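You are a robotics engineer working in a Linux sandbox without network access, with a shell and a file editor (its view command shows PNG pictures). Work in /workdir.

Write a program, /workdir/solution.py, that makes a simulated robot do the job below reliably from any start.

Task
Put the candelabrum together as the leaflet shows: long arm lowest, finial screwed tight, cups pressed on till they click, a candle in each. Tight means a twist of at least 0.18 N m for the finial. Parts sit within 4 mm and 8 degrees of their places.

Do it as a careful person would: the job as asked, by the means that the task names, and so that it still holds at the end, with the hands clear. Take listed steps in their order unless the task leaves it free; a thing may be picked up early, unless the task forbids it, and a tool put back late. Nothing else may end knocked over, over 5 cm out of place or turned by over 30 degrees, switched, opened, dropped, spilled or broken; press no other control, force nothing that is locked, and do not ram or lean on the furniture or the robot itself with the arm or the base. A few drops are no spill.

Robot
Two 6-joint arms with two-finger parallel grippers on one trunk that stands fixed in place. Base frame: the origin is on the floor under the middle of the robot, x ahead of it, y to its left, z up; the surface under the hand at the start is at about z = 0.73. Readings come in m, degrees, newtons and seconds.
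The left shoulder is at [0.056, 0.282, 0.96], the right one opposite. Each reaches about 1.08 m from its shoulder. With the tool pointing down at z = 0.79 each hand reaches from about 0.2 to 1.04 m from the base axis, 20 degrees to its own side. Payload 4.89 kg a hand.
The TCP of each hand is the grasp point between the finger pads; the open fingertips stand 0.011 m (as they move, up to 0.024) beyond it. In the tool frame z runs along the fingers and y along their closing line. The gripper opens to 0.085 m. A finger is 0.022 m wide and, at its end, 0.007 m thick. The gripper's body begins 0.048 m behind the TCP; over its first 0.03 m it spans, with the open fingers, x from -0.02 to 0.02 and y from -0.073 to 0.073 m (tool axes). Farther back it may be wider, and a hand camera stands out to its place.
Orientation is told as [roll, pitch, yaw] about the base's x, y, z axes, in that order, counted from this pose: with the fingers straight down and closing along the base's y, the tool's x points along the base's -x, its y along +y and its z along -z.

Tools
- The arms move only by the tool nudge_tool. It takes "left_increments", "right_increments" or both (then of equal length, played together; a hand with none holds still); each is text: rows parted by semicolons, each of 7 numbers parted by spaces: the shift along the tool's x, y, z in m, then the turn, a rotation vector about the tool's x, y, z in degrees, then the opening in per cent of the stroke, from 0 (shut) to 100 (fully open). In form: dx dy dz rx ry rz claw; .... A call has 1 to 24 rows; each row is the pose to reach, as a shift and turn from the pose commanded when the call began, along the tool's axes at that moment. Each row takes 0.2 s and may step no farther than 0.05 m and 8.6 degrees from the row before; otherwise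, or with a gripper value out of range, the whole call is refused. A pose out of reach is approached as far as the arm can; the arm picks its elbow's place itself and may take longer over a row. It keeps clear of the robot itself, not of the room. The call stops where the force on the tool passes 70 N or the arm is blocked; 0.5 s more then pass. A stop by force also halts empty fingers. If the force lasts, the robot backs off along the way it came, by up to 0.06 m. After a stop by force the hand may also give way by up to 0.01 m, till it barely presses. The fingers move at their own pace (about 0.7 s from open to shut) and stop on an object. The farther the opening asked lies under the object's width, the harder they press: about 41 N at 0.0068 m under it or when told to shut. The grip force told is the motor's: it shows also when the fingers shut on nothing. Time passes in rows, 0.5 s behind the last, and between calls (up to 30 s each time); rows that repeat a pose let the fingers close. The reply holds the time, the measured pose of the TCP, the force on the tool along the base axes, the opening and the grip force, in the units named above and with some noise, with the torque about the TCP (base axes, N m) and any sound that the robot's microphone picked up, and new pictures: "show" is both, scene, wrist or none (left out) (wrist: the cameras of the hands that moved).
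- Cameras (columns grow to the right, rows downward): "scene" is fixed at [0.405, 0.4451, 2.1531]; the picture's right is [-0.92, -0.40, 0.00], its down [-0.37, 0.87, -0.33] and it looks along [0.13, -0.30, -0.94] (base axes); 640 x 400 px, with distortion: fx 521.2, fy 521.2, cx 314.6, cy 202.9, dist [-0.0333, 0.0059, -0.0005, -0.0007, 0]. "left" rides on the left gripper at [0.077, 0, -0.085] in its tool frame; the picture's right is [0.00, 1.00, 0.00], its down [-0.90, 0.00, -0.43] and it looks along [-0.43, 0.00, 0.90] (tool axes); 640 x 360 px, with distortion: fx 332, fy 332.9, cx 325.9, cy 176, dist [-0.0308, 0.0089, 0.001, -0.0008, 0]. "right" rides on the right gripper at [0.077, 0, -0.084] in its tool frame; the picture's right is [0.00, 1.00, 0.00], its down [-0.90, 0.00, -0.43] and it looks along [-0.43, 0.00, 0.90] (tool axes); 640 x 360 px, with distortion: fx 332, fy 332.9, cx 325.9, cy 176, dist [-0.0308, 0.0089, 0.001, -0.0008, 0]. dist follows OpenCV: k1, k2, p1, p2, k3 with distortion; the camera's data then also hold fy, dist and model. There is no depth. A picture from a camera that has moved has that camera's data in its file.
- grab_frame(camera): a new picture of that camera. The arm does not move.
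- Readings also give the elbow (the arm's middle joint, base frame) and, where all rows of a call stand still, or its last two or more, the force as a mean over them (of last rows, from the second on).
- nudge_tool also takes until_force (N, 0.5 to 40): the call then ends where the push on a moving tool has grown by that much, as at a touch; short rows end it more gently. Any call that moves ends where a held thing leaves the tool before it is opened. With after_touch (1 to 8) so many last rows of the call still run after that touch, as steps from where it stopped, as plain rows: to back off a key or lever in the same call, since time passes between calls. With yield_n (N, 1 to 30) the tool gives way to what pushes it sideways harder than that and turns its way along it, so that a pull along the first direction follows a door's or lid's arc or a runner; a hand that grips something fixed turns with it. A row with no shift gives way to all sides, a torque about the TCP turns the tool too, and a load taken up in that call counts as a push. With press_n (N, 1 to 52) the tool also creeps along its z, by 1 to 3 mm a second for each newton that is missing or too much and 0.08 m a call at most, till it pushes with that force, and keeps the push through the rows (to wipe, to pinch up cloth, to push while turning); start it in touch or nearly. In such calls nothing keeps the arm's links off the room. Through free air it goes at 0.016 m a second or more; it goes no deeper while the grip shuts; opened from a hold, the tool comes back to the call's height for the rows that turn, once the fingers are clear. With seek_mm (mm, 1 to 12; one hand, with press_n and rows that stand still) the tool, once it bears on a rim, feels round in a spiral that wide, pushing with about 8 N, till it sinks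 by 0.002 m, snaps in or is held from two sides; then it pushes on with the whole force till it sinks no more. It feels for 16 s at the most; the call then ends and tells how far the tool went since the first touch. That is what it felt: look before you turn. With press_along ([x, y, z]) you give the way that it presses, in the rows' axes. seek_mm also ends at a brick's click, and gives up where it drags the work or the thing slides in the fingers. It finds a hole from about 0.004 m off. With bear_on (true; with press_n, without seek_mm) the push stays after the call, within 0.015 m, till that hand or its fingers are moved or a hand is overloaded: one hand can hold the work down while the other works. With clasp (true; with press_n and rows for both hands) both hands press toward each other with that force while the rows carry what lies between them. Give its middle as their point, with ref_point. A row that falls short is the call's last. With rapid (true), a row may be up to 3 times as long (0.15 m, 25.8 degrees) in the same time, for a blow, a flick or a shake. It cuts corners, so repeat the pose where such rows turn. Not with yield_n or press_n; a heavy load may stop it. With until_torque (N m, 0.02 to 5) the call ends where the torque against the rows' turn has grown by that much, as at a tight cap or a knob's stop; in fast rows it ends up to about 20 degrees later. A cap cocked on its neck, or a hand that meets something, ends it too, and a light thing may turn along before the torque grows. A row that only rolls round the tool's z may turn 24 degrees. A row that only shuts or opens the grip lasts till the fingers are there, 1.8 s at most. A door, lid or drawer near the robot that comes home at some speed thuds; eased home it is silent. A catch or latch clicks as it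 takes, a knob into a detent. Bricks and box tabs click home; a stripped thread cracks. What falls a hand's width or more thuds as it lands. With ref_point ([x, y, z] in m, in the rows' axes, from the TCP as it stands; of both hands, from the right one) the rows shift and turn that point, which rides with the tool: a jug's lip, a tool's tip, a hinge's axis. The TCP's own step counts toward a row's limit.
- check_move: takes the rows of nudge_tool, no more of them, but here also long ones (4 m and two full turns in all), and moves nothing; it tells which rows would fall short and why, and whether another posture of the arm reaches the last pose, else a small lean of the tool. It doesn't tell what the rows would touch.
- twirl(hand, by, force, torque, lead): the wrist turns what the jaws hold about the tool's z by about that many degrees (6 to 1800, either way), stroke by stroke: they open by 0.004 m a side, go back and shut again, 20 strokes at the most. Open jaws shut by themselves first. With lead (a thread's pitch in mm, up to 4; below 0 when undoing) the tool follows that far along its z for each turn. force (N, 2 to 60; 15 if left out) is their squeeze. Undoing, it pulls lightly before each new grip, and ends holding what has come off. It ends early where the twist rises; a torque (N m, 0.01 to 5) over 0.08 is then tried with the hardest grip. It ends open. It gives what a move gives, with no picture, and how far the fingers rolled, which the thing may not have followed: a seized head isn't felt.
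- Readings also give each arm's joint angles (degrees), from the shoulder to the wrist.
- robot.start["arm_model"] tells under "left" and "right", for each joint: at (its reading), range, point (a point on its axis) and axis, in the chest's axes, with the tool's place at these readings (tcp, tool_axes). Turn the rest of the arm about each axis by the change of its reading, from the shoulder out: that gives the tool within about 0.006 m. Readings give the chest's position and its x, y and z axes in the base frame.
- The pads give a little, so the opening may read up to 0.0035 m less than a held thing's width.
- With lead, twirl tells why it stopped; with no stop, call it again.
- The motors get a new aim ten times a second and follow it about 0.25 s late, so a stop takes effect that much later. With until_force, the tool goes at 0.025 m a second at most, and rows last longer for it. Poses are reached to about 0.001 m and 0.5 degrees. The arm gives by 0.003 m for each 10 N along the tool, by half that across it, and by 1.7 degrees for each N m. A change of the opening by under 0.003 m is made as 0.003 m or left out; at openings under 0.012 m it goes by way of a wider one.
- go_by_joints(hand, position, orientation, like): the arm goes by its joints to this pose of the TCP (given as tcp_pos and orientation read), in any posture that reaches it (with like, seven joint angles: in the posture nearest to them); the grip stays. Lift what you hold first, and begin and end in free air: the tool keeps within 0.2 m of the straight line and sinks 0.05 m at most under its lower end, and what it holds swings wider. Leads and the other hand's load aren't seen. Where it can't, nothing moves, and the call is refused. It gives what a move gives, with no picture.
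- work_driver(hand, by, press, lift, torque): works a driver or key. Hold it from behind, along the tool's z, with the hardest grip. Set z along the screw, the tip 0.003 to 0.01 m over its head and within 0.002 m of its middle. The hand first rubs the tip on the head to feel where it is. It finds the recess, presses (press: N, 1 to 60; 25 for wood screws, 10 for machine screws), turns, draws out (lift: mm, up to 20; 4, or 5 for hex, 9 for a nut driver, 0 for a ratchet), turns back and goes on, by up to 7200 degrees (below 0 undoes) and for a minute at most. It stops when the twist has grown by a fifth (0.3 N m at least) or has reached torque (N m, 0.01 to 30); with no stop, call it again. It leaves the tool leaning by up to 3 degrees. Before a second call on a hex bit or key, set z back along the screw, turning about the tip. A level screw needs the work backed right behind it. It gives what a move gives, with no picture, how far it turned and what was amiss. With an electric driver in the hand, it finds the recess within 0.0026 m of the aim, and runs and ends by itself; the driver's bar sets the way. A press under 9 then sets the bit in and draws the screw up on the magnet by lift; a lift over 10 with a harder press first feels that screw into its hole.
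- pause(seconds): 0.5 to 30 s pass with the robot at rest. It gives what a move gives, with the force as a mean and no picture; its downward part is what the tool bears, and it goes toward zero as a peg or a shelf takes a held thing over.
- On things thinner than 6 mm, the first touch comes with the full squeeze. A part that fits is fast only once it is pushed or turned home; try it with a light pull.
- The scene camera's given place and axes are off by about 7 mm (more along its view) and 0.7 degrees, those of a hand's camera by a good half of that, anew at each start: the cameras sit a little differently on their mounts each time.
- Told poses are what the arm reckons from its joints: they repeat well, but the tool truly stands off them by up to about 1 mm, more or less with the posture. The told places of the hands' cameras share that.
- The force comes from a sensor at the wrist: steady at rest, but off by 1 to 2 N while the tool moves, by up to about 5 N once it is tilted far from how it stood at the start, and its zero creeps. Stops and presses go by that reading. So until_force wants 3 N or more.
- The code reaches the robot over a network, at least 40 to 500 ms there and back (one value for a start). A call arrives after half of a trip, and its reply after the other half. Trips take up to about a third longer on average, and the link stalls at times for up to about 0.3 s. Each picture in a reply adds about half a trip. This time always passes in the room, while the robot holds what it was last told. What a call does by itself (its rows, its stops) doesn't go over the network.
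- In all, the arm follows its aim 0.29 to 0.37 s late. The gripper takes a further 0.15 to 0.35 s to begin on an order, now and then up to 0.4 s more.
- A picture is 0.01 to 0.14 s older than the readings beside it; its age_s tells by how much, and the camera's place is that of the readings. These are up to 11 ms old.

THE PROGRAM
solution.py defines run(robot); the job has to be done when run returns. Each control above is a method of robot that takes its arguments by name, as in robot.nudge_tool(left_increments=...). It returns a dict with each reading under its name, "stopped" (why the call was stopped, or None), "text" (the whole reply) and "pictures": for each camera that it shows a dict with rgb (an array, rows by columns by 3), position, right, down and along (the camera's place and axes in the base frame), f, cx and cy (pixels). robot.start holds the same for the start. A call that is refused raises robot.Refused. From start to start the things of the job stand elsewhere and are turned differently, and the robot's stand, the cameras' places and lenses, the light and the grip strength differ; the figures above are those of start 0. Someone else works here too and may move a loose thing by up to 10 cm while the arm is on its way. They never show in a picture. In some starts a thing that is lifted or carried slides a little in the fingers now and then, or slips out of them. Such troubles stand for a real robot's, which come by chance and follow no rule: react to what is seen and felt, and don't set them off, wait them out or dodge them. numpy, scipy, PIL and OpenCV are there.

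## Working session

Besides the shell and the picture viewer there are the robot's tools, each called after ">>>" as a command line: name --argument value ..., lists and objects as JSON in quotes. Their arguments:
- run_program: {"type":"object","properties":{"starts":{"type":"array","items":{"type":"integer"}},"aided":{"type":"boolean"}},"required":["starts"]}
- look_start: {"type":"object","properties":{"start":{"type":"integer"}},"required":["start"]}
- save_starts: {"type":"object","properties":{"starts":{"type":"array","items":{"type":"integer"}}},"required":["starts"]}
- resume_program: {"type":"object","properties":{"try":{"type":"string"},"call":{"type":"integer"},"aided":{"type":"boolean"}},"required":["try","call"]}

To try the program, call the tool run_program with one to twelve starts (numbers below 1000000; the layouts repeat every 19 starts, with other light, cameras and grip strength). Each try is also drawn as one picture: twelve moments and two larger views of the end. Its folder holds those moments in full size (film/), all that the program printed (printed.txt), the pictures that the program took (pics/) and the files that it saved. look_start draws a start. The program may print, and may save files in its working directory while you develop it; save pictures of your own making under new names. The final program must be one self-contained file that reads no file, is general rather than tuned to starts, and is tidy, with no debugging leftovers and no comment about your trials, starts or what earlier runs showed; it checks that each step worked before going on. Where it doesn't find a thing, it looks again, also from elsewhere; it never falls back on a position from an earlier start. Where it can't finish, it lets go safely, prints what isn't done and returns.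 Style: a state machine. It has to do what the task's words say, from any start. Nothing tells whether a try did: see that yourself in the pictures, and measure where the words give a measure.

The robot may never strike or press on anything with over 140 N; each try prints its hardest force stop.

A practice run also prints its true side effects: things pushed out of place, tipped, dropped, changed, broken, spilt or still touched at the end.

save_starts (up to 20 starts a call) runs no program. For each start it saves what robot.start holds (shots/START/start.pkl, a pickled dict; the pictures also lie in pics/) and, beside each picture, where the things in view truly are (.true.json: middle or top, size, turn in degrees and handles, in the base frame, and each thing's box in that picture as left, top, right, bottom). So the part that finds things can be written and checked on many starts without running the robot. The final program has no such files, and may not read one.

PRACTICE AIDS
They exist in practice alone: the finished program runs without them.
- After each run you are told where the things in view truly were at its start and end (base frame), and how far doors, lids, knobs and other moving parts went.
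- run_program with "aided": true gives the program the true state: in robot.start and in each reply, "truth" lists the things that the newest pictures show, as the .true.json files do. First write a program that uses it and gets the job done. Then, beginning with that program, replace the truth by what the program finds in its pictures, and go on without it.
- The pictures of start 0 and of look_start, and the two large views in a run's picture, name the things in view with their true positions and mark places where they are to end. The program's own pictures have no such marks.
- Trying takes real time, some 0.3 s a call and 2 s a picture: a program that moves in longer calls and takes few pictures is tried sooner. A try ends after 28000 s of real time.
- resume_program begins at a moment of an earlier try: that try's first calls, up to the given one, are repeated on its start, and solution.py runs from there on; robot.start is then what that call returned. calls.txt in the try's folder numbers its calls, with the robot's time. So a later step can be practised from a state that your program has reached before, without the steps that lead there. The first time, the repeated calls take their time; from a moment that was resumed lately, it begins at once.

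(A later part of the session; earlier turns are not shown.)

```bash
cd /workdir && cat dev/p7_job.py
```

```text
# ---------------------------------------------------------------- the job

class State(enum.Enum):
    SURVEY = "look over the whole table"
    CHOOSE = "decide on the next step"
    APPROACH = "hover over a part and measure it"
    GRASP = "take it and lift it"
    CARRY = "bring it over its goal"
    INSERT = "lower it onto its seat"
    SET_DOWN = "lower it onto the table"
    SCREW = "screw the finial tight"
    PRESS = "press cups home"
    INSPECT = "look the finished work over"
    RECOVER = "free the hands after a trouble"
    FINISH = "clear the hands and report"


class Job:
    """The state machine. Each state is a method that returns the next state or raises Trouble."""

    MOST_TROUBLES, MOST_REPEATS, MOST_TRANSFERS = 25, 3, 90
    THREAD_PITCH, TWIST_ASKED, TWIST_NEEDED, HARDEST_PRESS = 1.25, 0.29, 0.22, 52

    # Views round the foot: the tool's yaw, its lean toward the robot, where the foot is in the picture, how far off.
    ORBIT = ((0, 0, 0, -0.15, 0.21), (0, 0, 0.5, -0.15, 0.25), (0, 0, -0.5, -0.15, 0.25), (0, 25, 0, 0, 0.26),
             (-80, 0, 0.35, -0.1, 0.23), (-80, 20, -0.35, -0.1, 0.24), (-150, 0, 0, -0.1, 0.22),
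             (80, 0, -0.35, -0.1, 0.23), (80, 20, 0.35, -0.1, 0.24), (150, 0, 0, -0.1, 0.22))
    ROUND_TRIP = ((0, 15, 0, -0.05, 0.34), (-70, 10, 0, 0, 0.33), (70, 10, 0, 0, 0.33))

    def __init__(self, robot):
        self.link = Link(robot)
        self.hands = [Hand(self.link, side) for side in ("left", "right")]
        self.room = Room()
        self.work = self.room.candelabrum
        self.transfer = self.attempt = None
        self.surveys = self.transfers = 0
        self.troubles = []
        self.up_to_date = False

    def run(self):
        state = State.SURVEY
        while state is not State.FINISH:
            try:
                state = getattr(self, state.name.lower())()
            except Exception as trouble:
                print(f"Trouble in the step '{state.value}': {trouble}.")
                self.troubles.append((state, str(trouble), len(self.work.parts)))
                hopeless = (len(self.troubles) > self.MOST_TROUBLES
                            or self.troubles.count(self.troubles[-1]) > self.MOST_REPEATS)
                state = State.FINISH if hopeless else State.RECOVER
        self.finish()

    # ---- moving and looking

    def planner(self, without=None):
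        return Planner(self.room, self.hands, without)

    def travel(self, hand, goal, planner=None):
        """Takes a hand to a pose by a clear route. Returns False, unmoved, where there is none."""
        route = hand.reaches(goal) and (planner or self.planner()).route(hand, goal)
        for pose in route or ():
            if norm(hand.aim.step_to(pose)) > 1e-4:
                hand.move(pose)
        return bool(route)

    def bring(self, hand, goal, planner=None):
        self.attempt = hand, goal
        if not self.travel(hand, goal, planner):
            raise Trouble(f"there is no clear way for the {hand.side} hand")

    def make_way_for(self, hand):
        for other in self.hands:
            if other is not hand and norm(other.aim.p - other.home.p) > 0.02:
                self.bring(other, other.home)

    def views_from(self, hand, poses):
        self.make_way_for(hand)
        hand.open_to(FULL_OPENING)
        return [hand.look() for pose in poses if self.travel(hand, pose)]

    def overview(self, hand):
        """Pictures of this hand's half of the table; from other places in each survey."""
        dx, dy, yaw = ((0, 0, 0), (-0.04, 0.06, -25), (0.02, -0.08, 20))[self.surveys % 3]
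        return self.views_from(hand, [Pose(tool_axes(hand.sign * yaw), [x + dx, hand.sign * (y + dy), 1.04])
                                      for row, y in enumerate((0.5, 0.28, 0.06))
                                      for x in (0.44, 0.61, 0.78)[::(-1) ** row]])

    def views_round(self, hand, centre, stations):
        bearing, poses = hand.bearing(centre), []
        for yaw, lean, u, v, distance in stations:
            R = turn(toward(bearing - 90), lean) @ tool_axes(bearing + yaw)
            camera = Pose(R) @ CAMERA_IN_TOOL
            poses.append(Pose(R, centre - distance * unit(camera.R @ [u, v, 1]) - camera.p))
        return self.views_from(hand, [pose for pose in poses if pose.p[2] > self.room.table + 0.155])

    def find_foot(self, views):
        foot = TopView(views, Room.CENTRE, Room.HALF_SIZE).foot(self.room.table)
        if not foot:
            raise Trouble("the foot is not in sight")
        fit([foot], clearest(views, foot, 5), (10, 10, 0, 0, 0, 0), (8, 4, 2))
        return foot

    def measure_bare_foot(self, guess):
        """Looks at the foot from all sides. This also tells how each camera sits on its mount."""
        self.work.foot.part = guess
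        places, headings = [], []
        for hand in self.hands:
            views = self.views_round(hand, guess.pose([0, 0, 0.05]), self.ORBIT)
            if len(views) < 4:
                raise Trouble("the foot cannot be seen from enough sides")
            foot = Thing(FOOT, guess.pose)
            fit([foot], views, (15, 15, 5, 0, 0, 0), (20, 14, 10, 7, 5, 3, 2), camera=hand.camera)
            hand.camera.calibrated = True
            for view in views:
                view.mask_fingers()
            foot.pose = Pose(turn(EZ, shank_heading(foot, views)), foot.pose.p)
            fit([foot], views, (2, 2, 2, 0, 0, 0), (1.5, 1, 1, 0.7), camera=hand.camera)
            if min(agreement([foot], [view]) for view in views) < 0.35:
                raise Trouble("the pictures of the foot do not agree")
            places.append(foot.pose.p)
            headings.append(heading(foot.pose.x))
        if norm(places[0] - places[1]) > 5 * MM:
            raise Trouble("the foot has moved")
        yaw = 90 + wrap(headings[0] + wrap(headings[1] - headings[0], 90) / 2 - 90, 90)
        self.work.foot.part = Thing(FOOT, Pose(turn(EZ, yaw), np.mean(places, axis=0)))
        self.room.table = self.work.foot.part.pose.p[2]

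    def find_work(self, guess, views):
        """Finds where the candelabrum, as far as it is built, now stands and how it is turned."""
        work, views = self.work, clearest(views, guess, 6)
        before = work.foot.part.pose
        moves = [Pose(turn(EZ, yaw) @ before.R, guess.pose.p) @ before.inverse() for yaw in range(-88, 90, 4)]
        scores = [agreement([Thing(part.kind, move @ part.pose) for part in work.parts[1:3]], views[:3])
                  for move in moves]
        work.displace(moves[int(np.argmax(scores))])
        if work.follow(views, self.room.table) < SEEN:
            raise Trouble("the candelabrum is not as it was built")

    def review_seats(self):
        """Looks the candelabrum over and notes which seats hold their parts. Returns whether all was as thought."""
        centre = self.work.foot.part.pose([0, 0, 0.13])
        views = [view for hand in self.hands for view in self.views_round(hand, centre, self.ROUND_TRIP)]
        if not views or self.work.follow(views, self.room.table) < SEEN:
            raise Trouble("the candelabrum is not where it stood")
        as_thought = True
        for seat in self.work.seats:
            if seat.carrier.part:
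                score = self.work.shows(seat, views)
                if seat.part and score < 0.3:
                    print(f"A {seat.kind.name} is not on its seat.")
                    self.work.unmount(seat)
                    as_thought = False
                elif not seat.part and score > 0.55:
                    self.work.mount(seat)
                    as_thought = False
        return as_thought

    def follow_work(self, views, focus):
        if self.work.follow(views, self.room.table, focus) < 0.35:
            raise Trouble("the candelabrum is not where it stood")

    # ---- states

    def survey(self):
        room = self.room
        views = [view for hand in self.hands[::-1] for view in self.overview(hand)]
        self.surveys += 1
        guess = self.find_foot(views)
        if self.work.arms[0].part:
            self.find_work(guess, views)
            self.review_seats()
        else:
            self.measure_bare_foot(guess)
        for view in views:
            view.mask_fingers()
        top = TopView(views, Room.CENTRE, Room.HALF_SIZE)
        room.chart(top)
        leaflet = leaflet_points(views, room.table)
        room.leaflet = room.leaflet if leaflet is None else leaflet
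        room.loose = detect(top, room.table, room.on_table, self.work.parts, self.work.missing)
        for thing in room.loose:
            room.ground(thing, clearest(views, thing, 4))
        room.props = room.props or [Thing(PROPS[thing.kind], thing.pose) for thing in room.loose
                                    if thing.kind in PROPS and thing.upright]
        room.note_clutter()
        self.up_to_date = True
        return State.CHOOSE

    def choose(self):
        if not self.up_to_date:
            return State.SURVEY
        for stage in self.work.stages:
            empty = [seat for seat in stage if not seat.part]
            if empty:
                self.transfer = self.plan_for(max(empty, key=lambda seat: seat.pose.p[0]))
                self.transfers += 1
                return State.APPROACH if self.transfers <= self.MOST_TRANSFERS else State.FINISH
            if not all(seat.fast for seat in stage):
                return State.SCREW if stage[0].kind is FINIAL else State.PRESS
        return State.INSPECT

    def plan_for(self, seat):
        """The next transfer toward filling a seat. A part that hems in the wanted one is moved first."""
        def access(thing):
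            transfer = self.planner(thing).transfer(thing)
            return transfer.cost if transfer else math.inf

        things = [thing for thing in self.room.loose if thing.kind is seat.kind]
        if not things:
            raise Trouble(f"no {seat.kind.name} is in sight")
        direct = [self.planner(thing).transfer(thing, seat) for thing in things if thing.upright]
        if any(direct):
            return min(filter(None, direct), key=cost_of)
        for cost, thing in sorted(((access(thing), thing) for thing in things), key=operator.itemgetter(0)):
            in_the_way = [other for other in self.room.loose if not other.upright and other is not thing
                          and norm(other.middle - thing.middle) < 0.08 and cost > 6 and access(other) < cost]
            for mover in (*in_the_way, thing):
                transfer = self.planner(mover).staging(mover, seat if mover is thing else None)
                if transfer:
                    return transfer
        raise Trouble(f"no {seat.kind.name} can be got at")

    def approach(self):
        room, (_, hand, thing, pick, opening, slanting, _) = self.room, self.transfer
        self.make_way_for(hand)
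        hover, before = hovering(pick, slanting), thing.pose
        if hand.opening != opening:
            hand.open_to(opening)
        asides = [hover.shifted(side * 0.05 * hover.y + rise * EZ) for rise in (0.045, 0) for side in (1, -1)]
        planner = self.planner()
        asides = [pose for pose in asides if hand.reaches(pose) and planner.gap(hand, pose, opening) > 0.02]
        views = [hand.look() for pose in asides[:1] if self.travel(hand, pose)]
        self.bring(hand, hover)
        views.append(hand.look())
        centre = thing.middle
        room.loose.remove(thing)
        known = [*self.work.parts, *room.loose]
        found = detect(TopView(views, centre, (0.1 + thing.kind.radius,) * 2), room.table,
                       lambda point: norm(flat(point - centre)) < 0.04, known, self.work.missing, [thing])
        found = [other for other in found if agreement([other], views[-1:], known) > 0.4]
        if not found:
            raise Trouble(f"the {thing.kind.name} is not where it was")
        seen = min(found, key=lambda other: norm(other.middle - centre))
        room.loose.append(seen)
        room.ground(seen, views)
        if seen.kind.round:
            seen.pose = Pose(shortest_turn(before.z, seen.pose.z) @ before.R, seen.pose.p)
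        pick = seen.pose @ before.inverse() @ pick
        step = hover.step_to(hovering(pick, slanting))
        if (seen.kind is not thing.kind or norm(step[:3]) > 0.012 or norm(step[3:]) > 0.15
                or self.planner(seen).crowding(hand, pick, opening, seen.kind.width, slanting, 0.2 * MM) == math.inf):
            return State.CHOOSE
        self.transfer = self.transfer._replace(thing=seen, pick=pick)
        return State.GRASP

    def close_on(self, hand, tool, kind, slanting=False):
        """Brings the open fingers down round a part and shuts them."""
        hand.settle(hovering(tool, slanting, 0.85))
        if hand.go(tool, 0.005, until_force=6):
            if norm(hand.pose.p - tool.p) > 3.5 * MM:
                raise Trouble(f"the fingers met something on their way down to the {kind.name}")
            tool = hand.pose.raised(MM)
        hand.settle(tool)
        hand.open_to(kind.squeeze)
        if not hand.grips(kind):
            raise Trouble(f"the fingers shut to {hand.width / MM:.0f} mm, which is not the {kind.name}'s width")

    def let_go(self, hand, slack=RELEASE_SLACK):
        hand.load = None
        hand.go(hand.pose, 0.01)
        hand.open_to(hand.width + slack)
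        hand.move(hand.aim.raised(HOVER), 0.012)

    def grasp(self):
        _, hand, thing, pick, _, slanting, _ = self.transfer
        self.close_on(hand, pick, thing.kind, slanting)
        self.room.loose.remove(thing)
        hand.take(thing)
        hand.look()
        hand.move(pick.raised(0.008 if slanting else 0.025), 0.005, until_force=20)
        hand.move(hovering(pick, slanting), 0.015)
        return State.CARRY

    def carry(self):
        hand, goal = self.transfer.hand, self.transfer.goal
        hand.look()
        place = self.planner().place(hand, hand.load, goal)
        if not place:
            raise Trouble(f"the {hand.load.kind.name} cannot be put there as it now lies in the fingers")
        self.bring(hand, place.tool.raised(HOVER))
        return State.INSERT if isinstance(goal, Seat) else State.SET_DOWN

    def insert(self):
        hand, seat = self.transfer.hand, self.transfer.goal
        depth = seat.entry - seat.play

        def aligned(views, nudge):
            self.follow_work(views, seat.pose([0, 0, seat.entry]))
            goal = seat.pose.raised(seat.play)
            spin = heading(goal.R.T @ hand.aim.R @ hand.load.pose.x)
            spin = spin if seat.kind.round else 180 * round(spin / 180) + nudge
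            tool = goal @ Pose(turn(EZ, spin)) @ hand.load.pose.inverse()
            return tool.turned(turn(tool.y, nudge), goal.p)

        def height():
            return hand.carried.pose.p[2] - seat.pose.p[2] - seat.play

        for nudge in (0, 3, -3):
            views = [hand.look(self.work.parts)]
            tool = aligned(views, nudge)
            if norm(hand.aim.step_to(tool)[3:]) > 0.2:
                return State.CARRY
            hand.settle(tool.raised(depth + 0.012))
            views.append(hand.look(self.work.parts))
            tool = aligned(views, nudge)
            hand.settle(tool.raised(depth + 0.005))
            hand.go(tool.raised(-0.005), 0.002, until_force=4)
            allowed = min(0.42 * depth, 0.005)
            if height() > allowed:
                hand.go(tool.raised(-0.005), 0.002, until_force=9)
            while height() > allowed and hand.feel_in():
                pass
            if abs(height()) < allowed:
                self.work.mount(seat)
                self.let_go(hand)
                self.check_seated(hand, seat)
                return State.CHOOSE
            hand.move(hand.aim.raised(depth + 0.01), 0.005)
            hand.move(tool.raised(HOVER))
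        raise Trouble(f"the {seat.kind.name} does not go onto its seat")

    def set_down(self):
        hand, spot = self.transfer.hand, self.transfer.goal
        view = hand.look()
        probes = view.project(spot.point + lattice(*[np.linspace(-0.03, 0.03, 9)] * 2, [0]))
        if (view.likeness("table", probes)[view.shows(probes)] < 0.3).sum() > 10:
            raise Trouble("the place to set the part down is not free")
        place = self.planner().place(hand, hand.load, spot)
        if not place or norm(hand.aim.step_to(place.tool)[3:]) > 0.3:
            return State.CARRY
        hand.settle(place.tool.raised(0.015))
        hand.go(place.tool.raised(-0.008), 0.002, until_force=4)
        thing = hand.carried
        if thing.bottom > self.room.table + 0.007:
            hand.move(place.tool.raised(HOVER), 0.01)
            raise Trouble(f"the {thing.kind.name} met something above the table")
        if spot.heading is None:
            thing.pose = Pose(turn(EZ, heading(thing.pose.x)), flat(thing.pose.p) + EZ * self.room.table)
        self.room.loose.append(thing)
        self.let_go(hand)
        return State.CHOOSE

    def check_seated(self, hand, seat):
        views = [hand.look()]
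        self.follow_work(views, seat.pose.p)
        if self.work.shows(seat, views) < 0.3:
            raise Trouble(f"the {seat.kind.name} does not show on its seat")

    def hover_over(self, hand, seat, tool, opening, planner=None):
        """Brings a hand over this pose at a seated part. Returns the pose as the picture from there corrects it."""
        on_part = seat.part.pose.inverse() @ tool
        hand.open_to(opening)
        self.bring(hand, tool.raised(HOVER), planner)
        self.check_seated(hand, seat)
        return seat.part.pose @ on_part

    def take_hold(self, seat, leans=LEANS):
        """Grips a seated part. Returns the hand, its pose and the force on it before the grip."""
        grip = self.planner(seat.part).transfer(seat.part, leans=leans)
        if not grip:
            raise Trouble(f"the {seat.kind.name} is out of reach on its seat")
        hand = grip.hand
        self.make_way_for(hand)
        tool = self.hover_over(hand, seat, grip.pick, grip.opening)
        unloaded = hand.rest()
        self.close_on(hand, tool, seat.kind)
        return hand, tool, unloaded

    def screw(self):
        seat = self.work.finial
        hand, tool, _ = self.take_hold(seat, leans=(0,))
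        for _ in range(7):
            reply = self.link.call("twirl", hand=hand.side, by=720, lead=self.THREAD_PITCH, torque=self.TWIST_ASKED / 2)
            hand.aim, hand.opening = hand.pose, hand.width
            sunk = min(reply["fingers rolled"] / 360 * self.THREAD_PITCH * MM, seat.part.pose.p[2] - seat.pose.p[2])
            seat.part.pose, tool = seat.part.pose.raised(-sunk), tool.raised(-sunk)
            hand.settle(tool)
            if reply["stopped"] and hand.tighten(self.TWIST_ASKED) > self.TWIST_NEEDED:
                break
        else:
            raise Trouble("the finial does not come tight")
        self.let_go(hand)
        seat.part.pose = seat.pose
        self.check_seated(hand, seat)
        seat.fast = True
        return State.CHOOSE

    def touch_rim(self, seat, hands, busy):
        """Sets the fingertips of one of the hands on a cup's rim, clear of the busy ones.

        Returns the hand and the force on it before the touch."""
        planners = self.planner(seat.part), self.planner()
        for planner, other in itertools.product(planners, busy):
            planner.avoid(other.pose)
        choices = {hand: choice for hand in hands if (choice := planners[0].on_rim(hand, seat.part))}
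        if not choices:
            raise Trouble("the cup's rim is out of reach")
        hand = min(choices, key=lambda hand: choices[hand].cost)
        if not busy:
            self.make_way_for(hand)
        tool = self.hover_over(hand, seat, choices[hand].tool, RIM_OPENING, planners[1])
        hand.settle(tool.raised(0.008))
        unloaded = hand.rest()
        if not hand.go(tool.raised(-0.007), 0.002, until_force=3) or abs(hand.pose.p[2] - tool.p[2]) > 4.5 * MM:
            raise Trouble("the fingers do not meet the cup's rim")
        return hand, unloaded

    def press(self):
        """The cups of the long arm lie outside the foot, so they are pressed together lest it tip."""
        seat = next(seat for seat in self.work.cups if not seat.fast)
        if seat.carrier.kind is LONG_ARM:
            seats = sorted(self.work.cups[:2], key=lambda seat: -seat.pose.p[1])
            candidates = [[hand] for hand in self.hands]
        else:
            seats, candidates = [seat], [self.hands]
        unloaded = {}
        for seat, hands in zip(seats, candidates):
            unloaded.update([self.touch_rim(seat, hands, unloaded)])
        pushes = {hand: hand.rest() - force for hand, force in unloaded.items()}
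        rims = {hand: hand.pose.p for hand in pushes}
        clicks = sum(seat.fast for seat in seats)
        while clicks < len(seats) and min(push[2] for push in pushes.values()) < self.HARDEST_PRESS:
            hand = min(pushes, key=lambda hand: pushes[hand][2])
            clicks += hand.bear_down(pushes[hand])
            pushes[hand] = hand.reading("mean force") - unloaded[hand]
            if norm(hand.pose.p - rims[hand]) > 5 * MM or norm(hand.aim.p - rims[hand]) > 0.04:
                break
        for share, hand in itertools.product((0.3, 0.4, 0.5, 1), pushes):
            hand.play([hand.aim.shifted(share * (hand.pose.p - hand.aim.p))])
        for hand in pushes:
            self.let_go(hand)
        for hand, other in itertools.combinations(pushes, 2):
            planner = self.planner()
            planner.avoid(other.pose)
            self.bring(hand, hand.home, planner)
        for seat in seats:
            seat.fast = seat.fast or clicks >= len(seats) or self.sits_fast(seat)
            if seat.fast:
                seat.part.pose = seat.pose
        if not all(seat.fast for seat in seats):
            raise Trouble("a cup did not click home")
        return State.CHOOSE

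    def sits_fast(self, seat):
        hand, _, unloaded = self.take_hold(seat)
        fast = hand.resists_pull(unloaded)
        self.let_go(hand)
        return fast

    def inspect(self):
        if self.review_seats():
            return State.FINISH
        raise Trouble("the candelabrum is not complete")

    def recover(self):
        self.up_to_date = False
        if self.attempt:
            (hand, pose), self.attempt = self.attempt, None
            hand.misses.append(pose)
        for hand in self.hands:
            hand.aim = hand.aim if norm(hand.aim.p - hand.pose.p) < 0.05 else hand.pose
            if hand.load and not hand.grips(hand.load.kind):
                hand.load = None
            if not hand.load and hand.aim.p[2] < 1.03:
                hand.withdraw()
        for hand in self.hands:
            if hand.load:
                planner = self.planner()
                spots = [Spot(point, angle) for angle in (None, *range(0, 360, 90))
                         for point in np.roll(planner.spots(hand.carried)[:12], -len(self.troubles) % 4, axis=0)]
                spot = next((spot for spot in spots if planner.place(hand, hand.load, spot)), None)
                if not spot:
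                    raise Trouble(f"there is no place to put the {hand.load.kind.name} down")
                self.transfer = Transfer(0, hand, None, None, None, None, spot)
                return State.CARRY
        return State.SURVEY

    def finish(self):
        for hand in self.hands:
            try:
                if hand.load:
                    hand.go(hand.aim.raised(self.room.table - hand.carried.bottom), 0.004, until_force=4)
                    hand.load = None
                if hand.aim.p[2] < 1.03:
                    hand.withdraw()
                self.bring(hand, hand.home)
            except Trouble as trouble:
                print(f"The {hand.side} hand stays where it is: {trouble}.")
        undone = collections.Counter(f"{seat.kind.name} {'not made fast' if seat.part else 'not put on'}"
                                     for seat in self.work.seats if not (seat.part and seat.fast))
        if undone:
            print("Not done: " + "; ".join(f"{count} x {what}" for what, count in undone.items()) + ".")
        else:
            print("The candelabrum is together.")


def run(robot):
    Job(robot).run()
```

```bash
cd /workdir && cat dev/p5_hand.py dev/dbg.py
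```

```text
# ---------------------------------------------------------------- the hands

class Trouble(Exception):
    """A step did not go as expected."""


class Link:
    """The robot's controls, with the newest readings kept."""

    def __init__(self, robot):
        self.robot = robot
        self.readings = dict(robot.start)

    def call(self, control, **arguments):
        try:
            reply = getattr(self.robot, control)(**arguments)
        except self.robot.Refused as refusal:
            raise Trouble(f"{control} was refused: {refusal}") from None
        self.readings.update(reply)
        return reply


class Hand:
    """One arm. Its aim is the commanded pose; its load is the part in its fingers, placed in the tool's frame.

    Its misses are the poses at which a step went wrong; they and their like count as awkward from then on."""

    WRIST_BEHIND, WRIST_LINK, WRIST_ASIDE, LONGEST_STRETCH = 0.242, 0.1, 0.134, 0.808

    def __init__(self, link, side):
        self.link, self.side = link, side
        self.sign = 1 if side == "left" else -1
        self.base = np.array([0.06, 0.42 * self.sign, 0]) + link.readings["chest position"]
        self.home = Pose(tool_axes(0), [0.42, 0.55 * self.sign, 1.08])
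        self.camera = Camera()
        self.aim = self.pose
        self.opening = FULL_OPENING
        self.load, self.marks = None, []
        self.misses = []

    def reading(self, name):
        return self.link.readings[f"{self.side}_{name}"]

    @property
    def pose(self):
        R = Rotation.from_euler("xyz", self.reading("orientation"), degrees=True).as_matrix()
        return Pose(R @ POINTING_DOWN, self.reading("tcp_pos"))

    @property
    def width(self):
        return float(np.clip(self.reading("grip_width"), 0, FULL_OPENING))

    @property
    def carried(self):
        """The load, placed in the room."""
        return Thing(self.load.kind, self.pose @ self.load.pose)

    def grips(self, kind):
        return abs(self.width - kind.width) < 2.5 * MM and self.reading("grip_force") > 5

    def bearing(self, point):
        """The heading of the arm's plane when the wrist is over this point."""
        out = flat(point - self.base)
        return heading(out) + self.sign * math.degrees(math.asin(self.WRIST_ASIDE / max(norm(out), 0.14)))

    def joints(self, pose):
        """Where the two joints between forearm and hand lie at this pose, the forearm's first."""
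        wrist = pose.p - self.WRIST_BEHIND * pose.z
        normal = toward(self.bearing(wrist) + 90)
        joint = wrist - self.WRIST_LINK * unit(cross(pose.z, normal))
        return np.array([joint + self.sign * self.WRIST_ASIDE * normal, joint])

    def posture(self, pose):
        """How far the arm is stretched and how far the last joint is rolled at this pose."""
        forearm, joint = self.joints(pose)
        return norm(forearm - self.base), angle_between(pose.x, joint - pose.p + self.WRIST_BEHIND * pose.z)

    def reaches(self, pose):
        stretch, roll = self.posture(pose)
        return 0.2 < stretch < self.LONGEST_STRETCH and roll < 165

    def strain(self, pose):
        """How awkward a pose is for the arm."""
        if not self.reaches(pose):
            return math.inf
        stretch, roll = self.posture(pose)
        across = max(self.sign * (self.WRIST_BEHIND * pose.z - pose.p)[1] - 0.18, 0)
        misses = sum(norm(pose.p - miss.p) < 0.06 and (pose.R * miss.R).sum() > 2.7 for miss in self.misses)
        return ((roll / 100) ** 2 + stretch + (max(stretch - 0.77, 0) / 0.03) ** 2 + (across / 0.05) ** 2
                + 12 * misses)

    def line(self, start, goal, pace):
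        """Poses from start to goal in steps no longer than pace, turning the way that the wrist can."""
        ends = []
        for pose in (start, goal):
            tilt, bearing = shortest_turn(-EZ, pose.z), self.bearing(pose.p - self.WRIST_BEHIND * pose.z)
            yaw = bearing + wrap(heading(-tilt.T @ pose.x) - bearing)
            ends.append(np.r_[pose.p, Rotation.from_matrix(tilt).as_rotvec(), yaw])
        way = ends[1] - ends[0]
        n = max(1, math.ceil(max(norm(way[:3]) / pace, (math.degrees(norm(way[3:6])) + abs(way[6])) / 7.5)))
        steps = [ends[0] + way * (k + 1) / n for k in range(n)]
        return [Pose(cv2.Rodrigues(s[3:6])[0] @ tool_axes(s[6]), s[:3]) for s in steps]

    def play(self, poses, **options):
        steps = [self.aim.step_to(pose) for pose in poses]
        claw = 100 * self.opening / FULL_OPENING
        rows = ";".join(" ".join(f"{v:.5f}" for v in (*s[:3], *np.degrees(s[3:]), claw)) for s in steps)
        reply = self.link.call("nudge_tool", **{self.side + "_increments": rows}, show="none", **options)
        self.aim = self.pose if reply["stopped"] else poses[-1]
        if self.load and not self.grips(self.load.kind):
            raise Trouble(f"the {self.load.kind.name} slipped out of the {self.side} hand")
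        return reply

    def go(self, goal, pace, **options):
        """Moves straight to the goal. Returns why it stopped on the way, or None."""
        poses = self.line(self.aim, goal, pace)
        for first in range(0, len(poses), 24):
            stopped = self.play(poses[first:first + 24], **options)["stopped"]
            if stopped:
                return stopped
        return None

    def move(self, goal, pace=0.035, **options):
        """Moves straight to a goal that nothing should keep it from."""
        stopped = self.go(goal, pace, **options)
        if stopped or norm(self.pose.p - goal.p) > 0.012:
            self.aim = self.pose
            raise Trouble(f"the {self.side} hand did not arrive: {stopped or 'it fell short'}")

    def settle(self, goal):
        """Moves to the goal and takes out what the arm stands off it."""
        self.move(goal, 0.015)
        for _ in range(2):
            self.rest()
            error = self.aim.step_to(self.pose)
            if norm(error[:3]) < 0.5 * MM and norm(error[3:]) < math.radians(0.5):
                break
            self.aim = self.aim.stepped(0.7 * error)
            self.move(goal)

    def open_to(self, opening):
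        self.opening = min(opening, FULL_OPENING)
        self.play([self.aim])

    def rest(self, seconds=0.6):
        """Waits till the arm is still and returns the force on the tool."""
        return np.array(self.link.call("pause", seconds=seconds)[self.side + "_mean force"])

    def withdraw(self):
        """Takes any push off the fingers, opens them and raises the hand."""
        self.go(self.pose, 0.01)
        self.open_to(self.width + 0.012)
        rises = [pose for pose in self.line(self.aim, self.aim.raised(0.07), 0.01) if self.reaches(pose)]
        if rises:
            self.go(rises[-1], 0.01)

    def feel_in(self):
        """Lets the load feel its way over a rim and down its guide. Returns whether it sank."""
        start = self.pose
        self.play([self.aim] * 3, press_n=8, seek_mm=3, press_along=[float(v) for v in -self.aim.R[2]])
        self.aim = self.pose
        return self.pose.p[2] < start.p[2] - 2 * MM

    def tighten(self, enough):
        """Turns the part between the fingers on till it stands up to enough twist. The fingers end open.

        Returns the twist that it has borne in two steps at least."""
        opening, start = self.opening, self.aim
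        self.rest()
        free, twists = self.reading("wrist_torque")[2], [0.0, 0.0]
        self.open_to(0)
        while len(twists) < 26 and twists[-2] < enough:
            self.play([self.aim.stepped([0, 0, 0, 0, 0, math.radians(1.5)])])
            bisect.insort(twists, self.reading("wrist_torque")[2] - free)
        self.open_to(opening)
        self.move(start)
        return twists[-2]

    def bear_down(self, push):
        """Pushes down a step harder and gives way to the sideways part of the push. Returns the clicks heard."""
        reply = self.play([self.aim.shifted(0.1 * MM * flat(push)).raised(-1.5 * MM)] * 3)
        return sum(line.count("snap") + line.count("click") for line in reply["text"].splitlines() if "heard" in line)

    def resists_pull(self, unloaded):
        """Whether the part between the fingers stays where it is under a light pull."""
        start = self.pose
        while self.rest()[2] - unloaded[2] > -2.5 and self.aim.p[2] < start.p[2] + 6 * MM:
            self.play([self.aim.raised(0.7 * MM)])
        resists = self.pose.p[2] < start.p[2] + 2 * MM
        self.go(start, 0.002)
        return resists

    def look(self, around=()):
        """A picture from where the hand is. A part in the fingers is measured in it."""
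        self.rest()
        picture = self.link.call("grab_frame", camera=self.side)["pictures"][self.side]
        view = View(picture, self.camera, self.pose, self.width)
        if self.load:
            view.least_drop = 0.3
            self.measure_load(view, around)
            view.least_drop = 0.0
            view.mask_load(self.carried)
        return view

    def take(self, thing):
        self.load, self.marks = thing.held_by(self.pose), []

    def unchanged(self, view):
        """The share of the held part's edges that lie in this picture where they lay when it was last measured."""
        same = total = 0.0
        for contour in self.marks:
            (before, trust), (now, trust_now) = contour.measure(2), contour.measure(2, view)
            weight = (trust > 0.2) * contour.normals[:, 1] ** 2
            same += weight @ ((trust_now > 0) & (np.abs(now - before) < 0.8))
            total += weight.sum()
        return same / max(total, 1)

    def measure_load(self, view, around):
        """Fits the held part to a picture, unless it shows that the part has not slid or swung between the pads.

        One picture hardly tells a swing from a shift, so the likelier change wins unless another fits far better."""
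        def trial(pose, give, spans, doubt):
            thing = Thing(self.load.kind, view.tool @ pose)
            fit([thing], [view], give, spans, around, view.tool.R)
            score = agreement([thing], [view], around) - doubt
            pose = view.tool.inverse() @ thing.pose
            return Thing(thing.kind, pose, score - 0.2 * norm(self.load.pose.step_to(pose)[3:]))

        if self.unchanged(view) > 0.5:
            return
        pose, pads, down = self.load.pose, EZ * (fingertip(self.width) - 8 * MM), -view.tool.R[2]
        trials = [trial(pose, (0.5, 0.3, 0.5, 0.3, 0.3, 0.3), (2, 1, 0.7), 0)]
        if self.marks:
            trials += [trial(pose.shifted(down * by * MM), (0.5, 0.3, 1.5, 0.3, 0.3, 0.3), (2.5, 1.5, 1, 0.7), 0.03)
                       for by in range(2, 34 if self.load.kind is CANDLE else 15, 3)]
            trials += [trial(pose.turned(turn(EY, swing), pads).shifted([x * MM, 0, z * MM]),
                             (3, 0.4, 3, 0.5, 5, 0.5), (4, 2.5, 1.5, 1, 0.7), 0.12)
                       for x, z, swing in itertools.product((-6, 0, 6), (0, 8), (-14, 0, 14))]
        self.load = max(trials, key=lambda thing: thing.score)
        self.marks = contours([self.carried], [view], around)


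# ======== development hooks (not part of the final program)
import pickle, time, traceback
np.set_printoptions(precision=4, suppress=True, linewidth=200)
DBG = dict(views=[], truth=[], job=None, n=0, state='', t0=time.time(), calls=0)
LOG = open('log.txt', 'w')
def log(*a): print(*a, file=LOG); LOG.flush()
def mmv(v): return '[' + ' '.join('%.1f' % (x * 1000) for x in v) + ']'
def desc(t): return '%s yaw %.0f lean %.0f' % (mmv(t.p), wrap(heading(t.y) - 90), math.degrees(math.asin(t.x[2])))
NAMES = {'candelabrum foot': 'foot', 'candle cup': 'cup', 'dinner candle': 'candle'}
def vs(t):
    c = [u for u in DBG['truth'] if NAMES.get(u['name'], u['name']) == t.kind.name]
    if not c: return ''
    u = min(c, key=lambda u: norm(t.middle - u['centre']))
    return 'err %s tilt %.0f/%d' % (mmv(t.middle - u['centre']), t.tilt, u['tilt']) + (' yaw %.1f' % wrap(heading(t.pose.x) - u['yaw'], 90) if t.kind.flanges or t.kind is FOOT else '')
def hook(cls, name):
    def deco(f):
        old = getattr(cls, name); setattr(cls, name, lambda self, *a, **k: f(old, self, *a, **k))
    return deco
@hook(Link, 'call')
def _(old, self, control, **k):
    r = old(self, control, **k); DBG['calls'] += 1
    if control == 'grab_frame': DBG['pic'] = r['pictures'][k['camera']]; DBG['truth'] = r.get('truth') or []
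    else:
        extra = [l[:150] for l in r['text'].split('\n') if l and not l.startswith(('left', 'right', 'chest', 'clock')) and 'changed by as much' not in l]
        if extra: log('   >> #%d' % DBG['calls'], control, extra)
    return r
@hook(Hand, 'look')
def _(old, self, *a):
    before = self.load
    v = old(self, *a); J = DBG['job']; v.n = len(DBG['views'])
    pk = lambda t: (t.kind.name, t.pose.R, t.pose.p)
    pic = dict(DBG['pic']); pic['rgb'] = cv2.imencode('.png', np.asarray(pic['rgb']))[1]
    rec = dict(n=v.n, state=DBG['state'], call=DBG['calls'], side=self.side, pic=pic, tool=(v.tool.R, v.tool.p), width=v.opening, mount=(self.camera.mount.R, self.camera.mount.p), truth=DBG['truth'],
               parts=[pk(t) for t in J.work.parts], loose=[pk(t) for t in J.room.loose], load=self.load and pk(self.carried), before=before and pk(before), table=J.room.table)
    DBG['views'].append(0)
    with open('views%d.pkl' % (v.n // 80), 'ab') as f: pickle.dump(rec, f)
    if self.load:
        s = before.pose.step_to(self.load.pose)
        log('   v%d load same %.2f score %.2f moved %s %.1f deg' % (v.n, DBG['same'], self.load.score, mmv(self.load.middle - before.middle), math.degrees(norm(s[3:]))), vs(self.carried))
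    return v
@hook(Hand, 'go')
def _(old, self, goal, pace, **k):
    r = old(self, goal, pace, **k)
    if k.get('until_force', 99) < 10 and (r or self.load): log('   touch' if r else '   NO touch', 'above goal %.1f' % ((self.pose.p[2] - goal.p[2]) * 1000), 'lat', mmv((self.pose.p - goal.p)[:2]), self.reading('force'))
    return r
@hook(Hand, 'unchanged')
def _(old, self, v):
    DBG['same'] = old(self, v); return DBG['same']
@hook(Hand, 'tighten')
def _(old, self, n):
    c = DBG['calls']; r = old(self, n); log('   twist held %.2f' % r, DBG['calls'] - c, 'calls'); return r
@hook(Candelabrum, 'follow')
def _(old, self, views, *a):
    p = self.foot.part.pose; r = old(self, views, *a)
    log('   v%d follow %.2f moved %s' % (views[-1].n, r, mmv(self.foot.part.pose.p - p.p)), vs(self.foot.part), *[vs(a.part)[-9:] for a in self.arms if a.part]); return r
@hook(Candelabrum, 'shows')
def _(old, self, seat, views):
    r = old(self, seat, views); log('   shows', seat.kind.name, 'on' if seat.part else 'EMPTY', '%.2f' % r, vs(seat.part) if seat.part and len(views) == 1 else ''); return r
@hook(Room, 'ground')
def _(old, self, thing, views):
    a = vs(thing); old(self, thing, views); log('   v%d seen' % views[-1].n, thing.kind.name, '%.2f' % thing.score, mmv(thing.middle), 'tilt %.0f' % thing.tilt, a, '->', vs(thing))
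for _s in State:
    def _f(old, self, _s=_s):
        DBG['job'] = self; DBG['state'] = _s.name
        if _s not in (State.CHOOSE, State.GRASP): log('%s #%d t=%.0f cpu=%.0f' % (_s.name, DBG['calls'], self.link.readings['clock'], time.process_time()))
        try: r = old(self)
        except Trouble as e: log('!! TROUBLE #%d v%d' % (DBG['calls'], len(DBG['views'])), _s.name, e); raise
        except Exception: log(traceback.format_exc()); raise
        if _s is State.SURVEY: log('   found', [(t.kind.name, round(float(t.score), 2), round(t.tilt)) for t in self.room.loose], 'table %.4f' % self.room.table, mmv(self.work.foot.part.pose.p))
        if _s is State.CHOOSE and r is State.APPROACH:
            t = self.transfer; log('PLAN', t.thing.kind.name, 'tilt %.0f' % t.thing.tilt, t.hand.side, 'cost %.1f' % t.cost, desc(t.pick), 'slant' * t.slanting, 'askew' * int(t.opening - t.thing.kind.width > SLACK + 1e-4), '->', 'seat ' + mmv(t.goal.pose.p) if isinstance(t.goal, Seat) else (mmv(t.goal.point), t.goal.heading))
        return r
    hook(Job, _s.name.lower())(_f)
@hook(Hand, 'play')
def _(old, self, poses, **k):
    try: return old(self, poses, **k)
    finally:
        if DBG['state'] == 'PRESS' and len(poses) == 3: log('     press', self.side, 'z %.1f aim %.1f' % (self.pose.p[2] * 1000, self.aim.p[2] * 1000), self.reading('mean force'))
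DROPS = {}
@hook(Job, 'carry')
def _(old, self):
    k = self.transfer.hand.load.kind.name; DBG['drop'] = 0
    if DROPS.get(k) and self.transfer.thing is not None:
        DBG['drop'] = DROPS[k].pop(0)
    try: return old(self)
    finally: DBG['drop'] = 0
@hook(Hand, 'go')
def _(old, self, goal, pace, **k):
    if DBG.get('drop') and self.load and norm(flat(goal.p - self.aim.p)) > 0.03:
        poses = self.line(self.aim, goal, pace); n = int(DBG['drop'] * len(poses)); DBG['drop'] = 0
        if n: old(self, poses[n - 1], pace)
        log('   FORCED DROP at', mmv(self.carried.middle)); self.opening = self.width + 0.008
        self.play(poses[n:n + 4])
    return old(self, goal, pace, **k)
```

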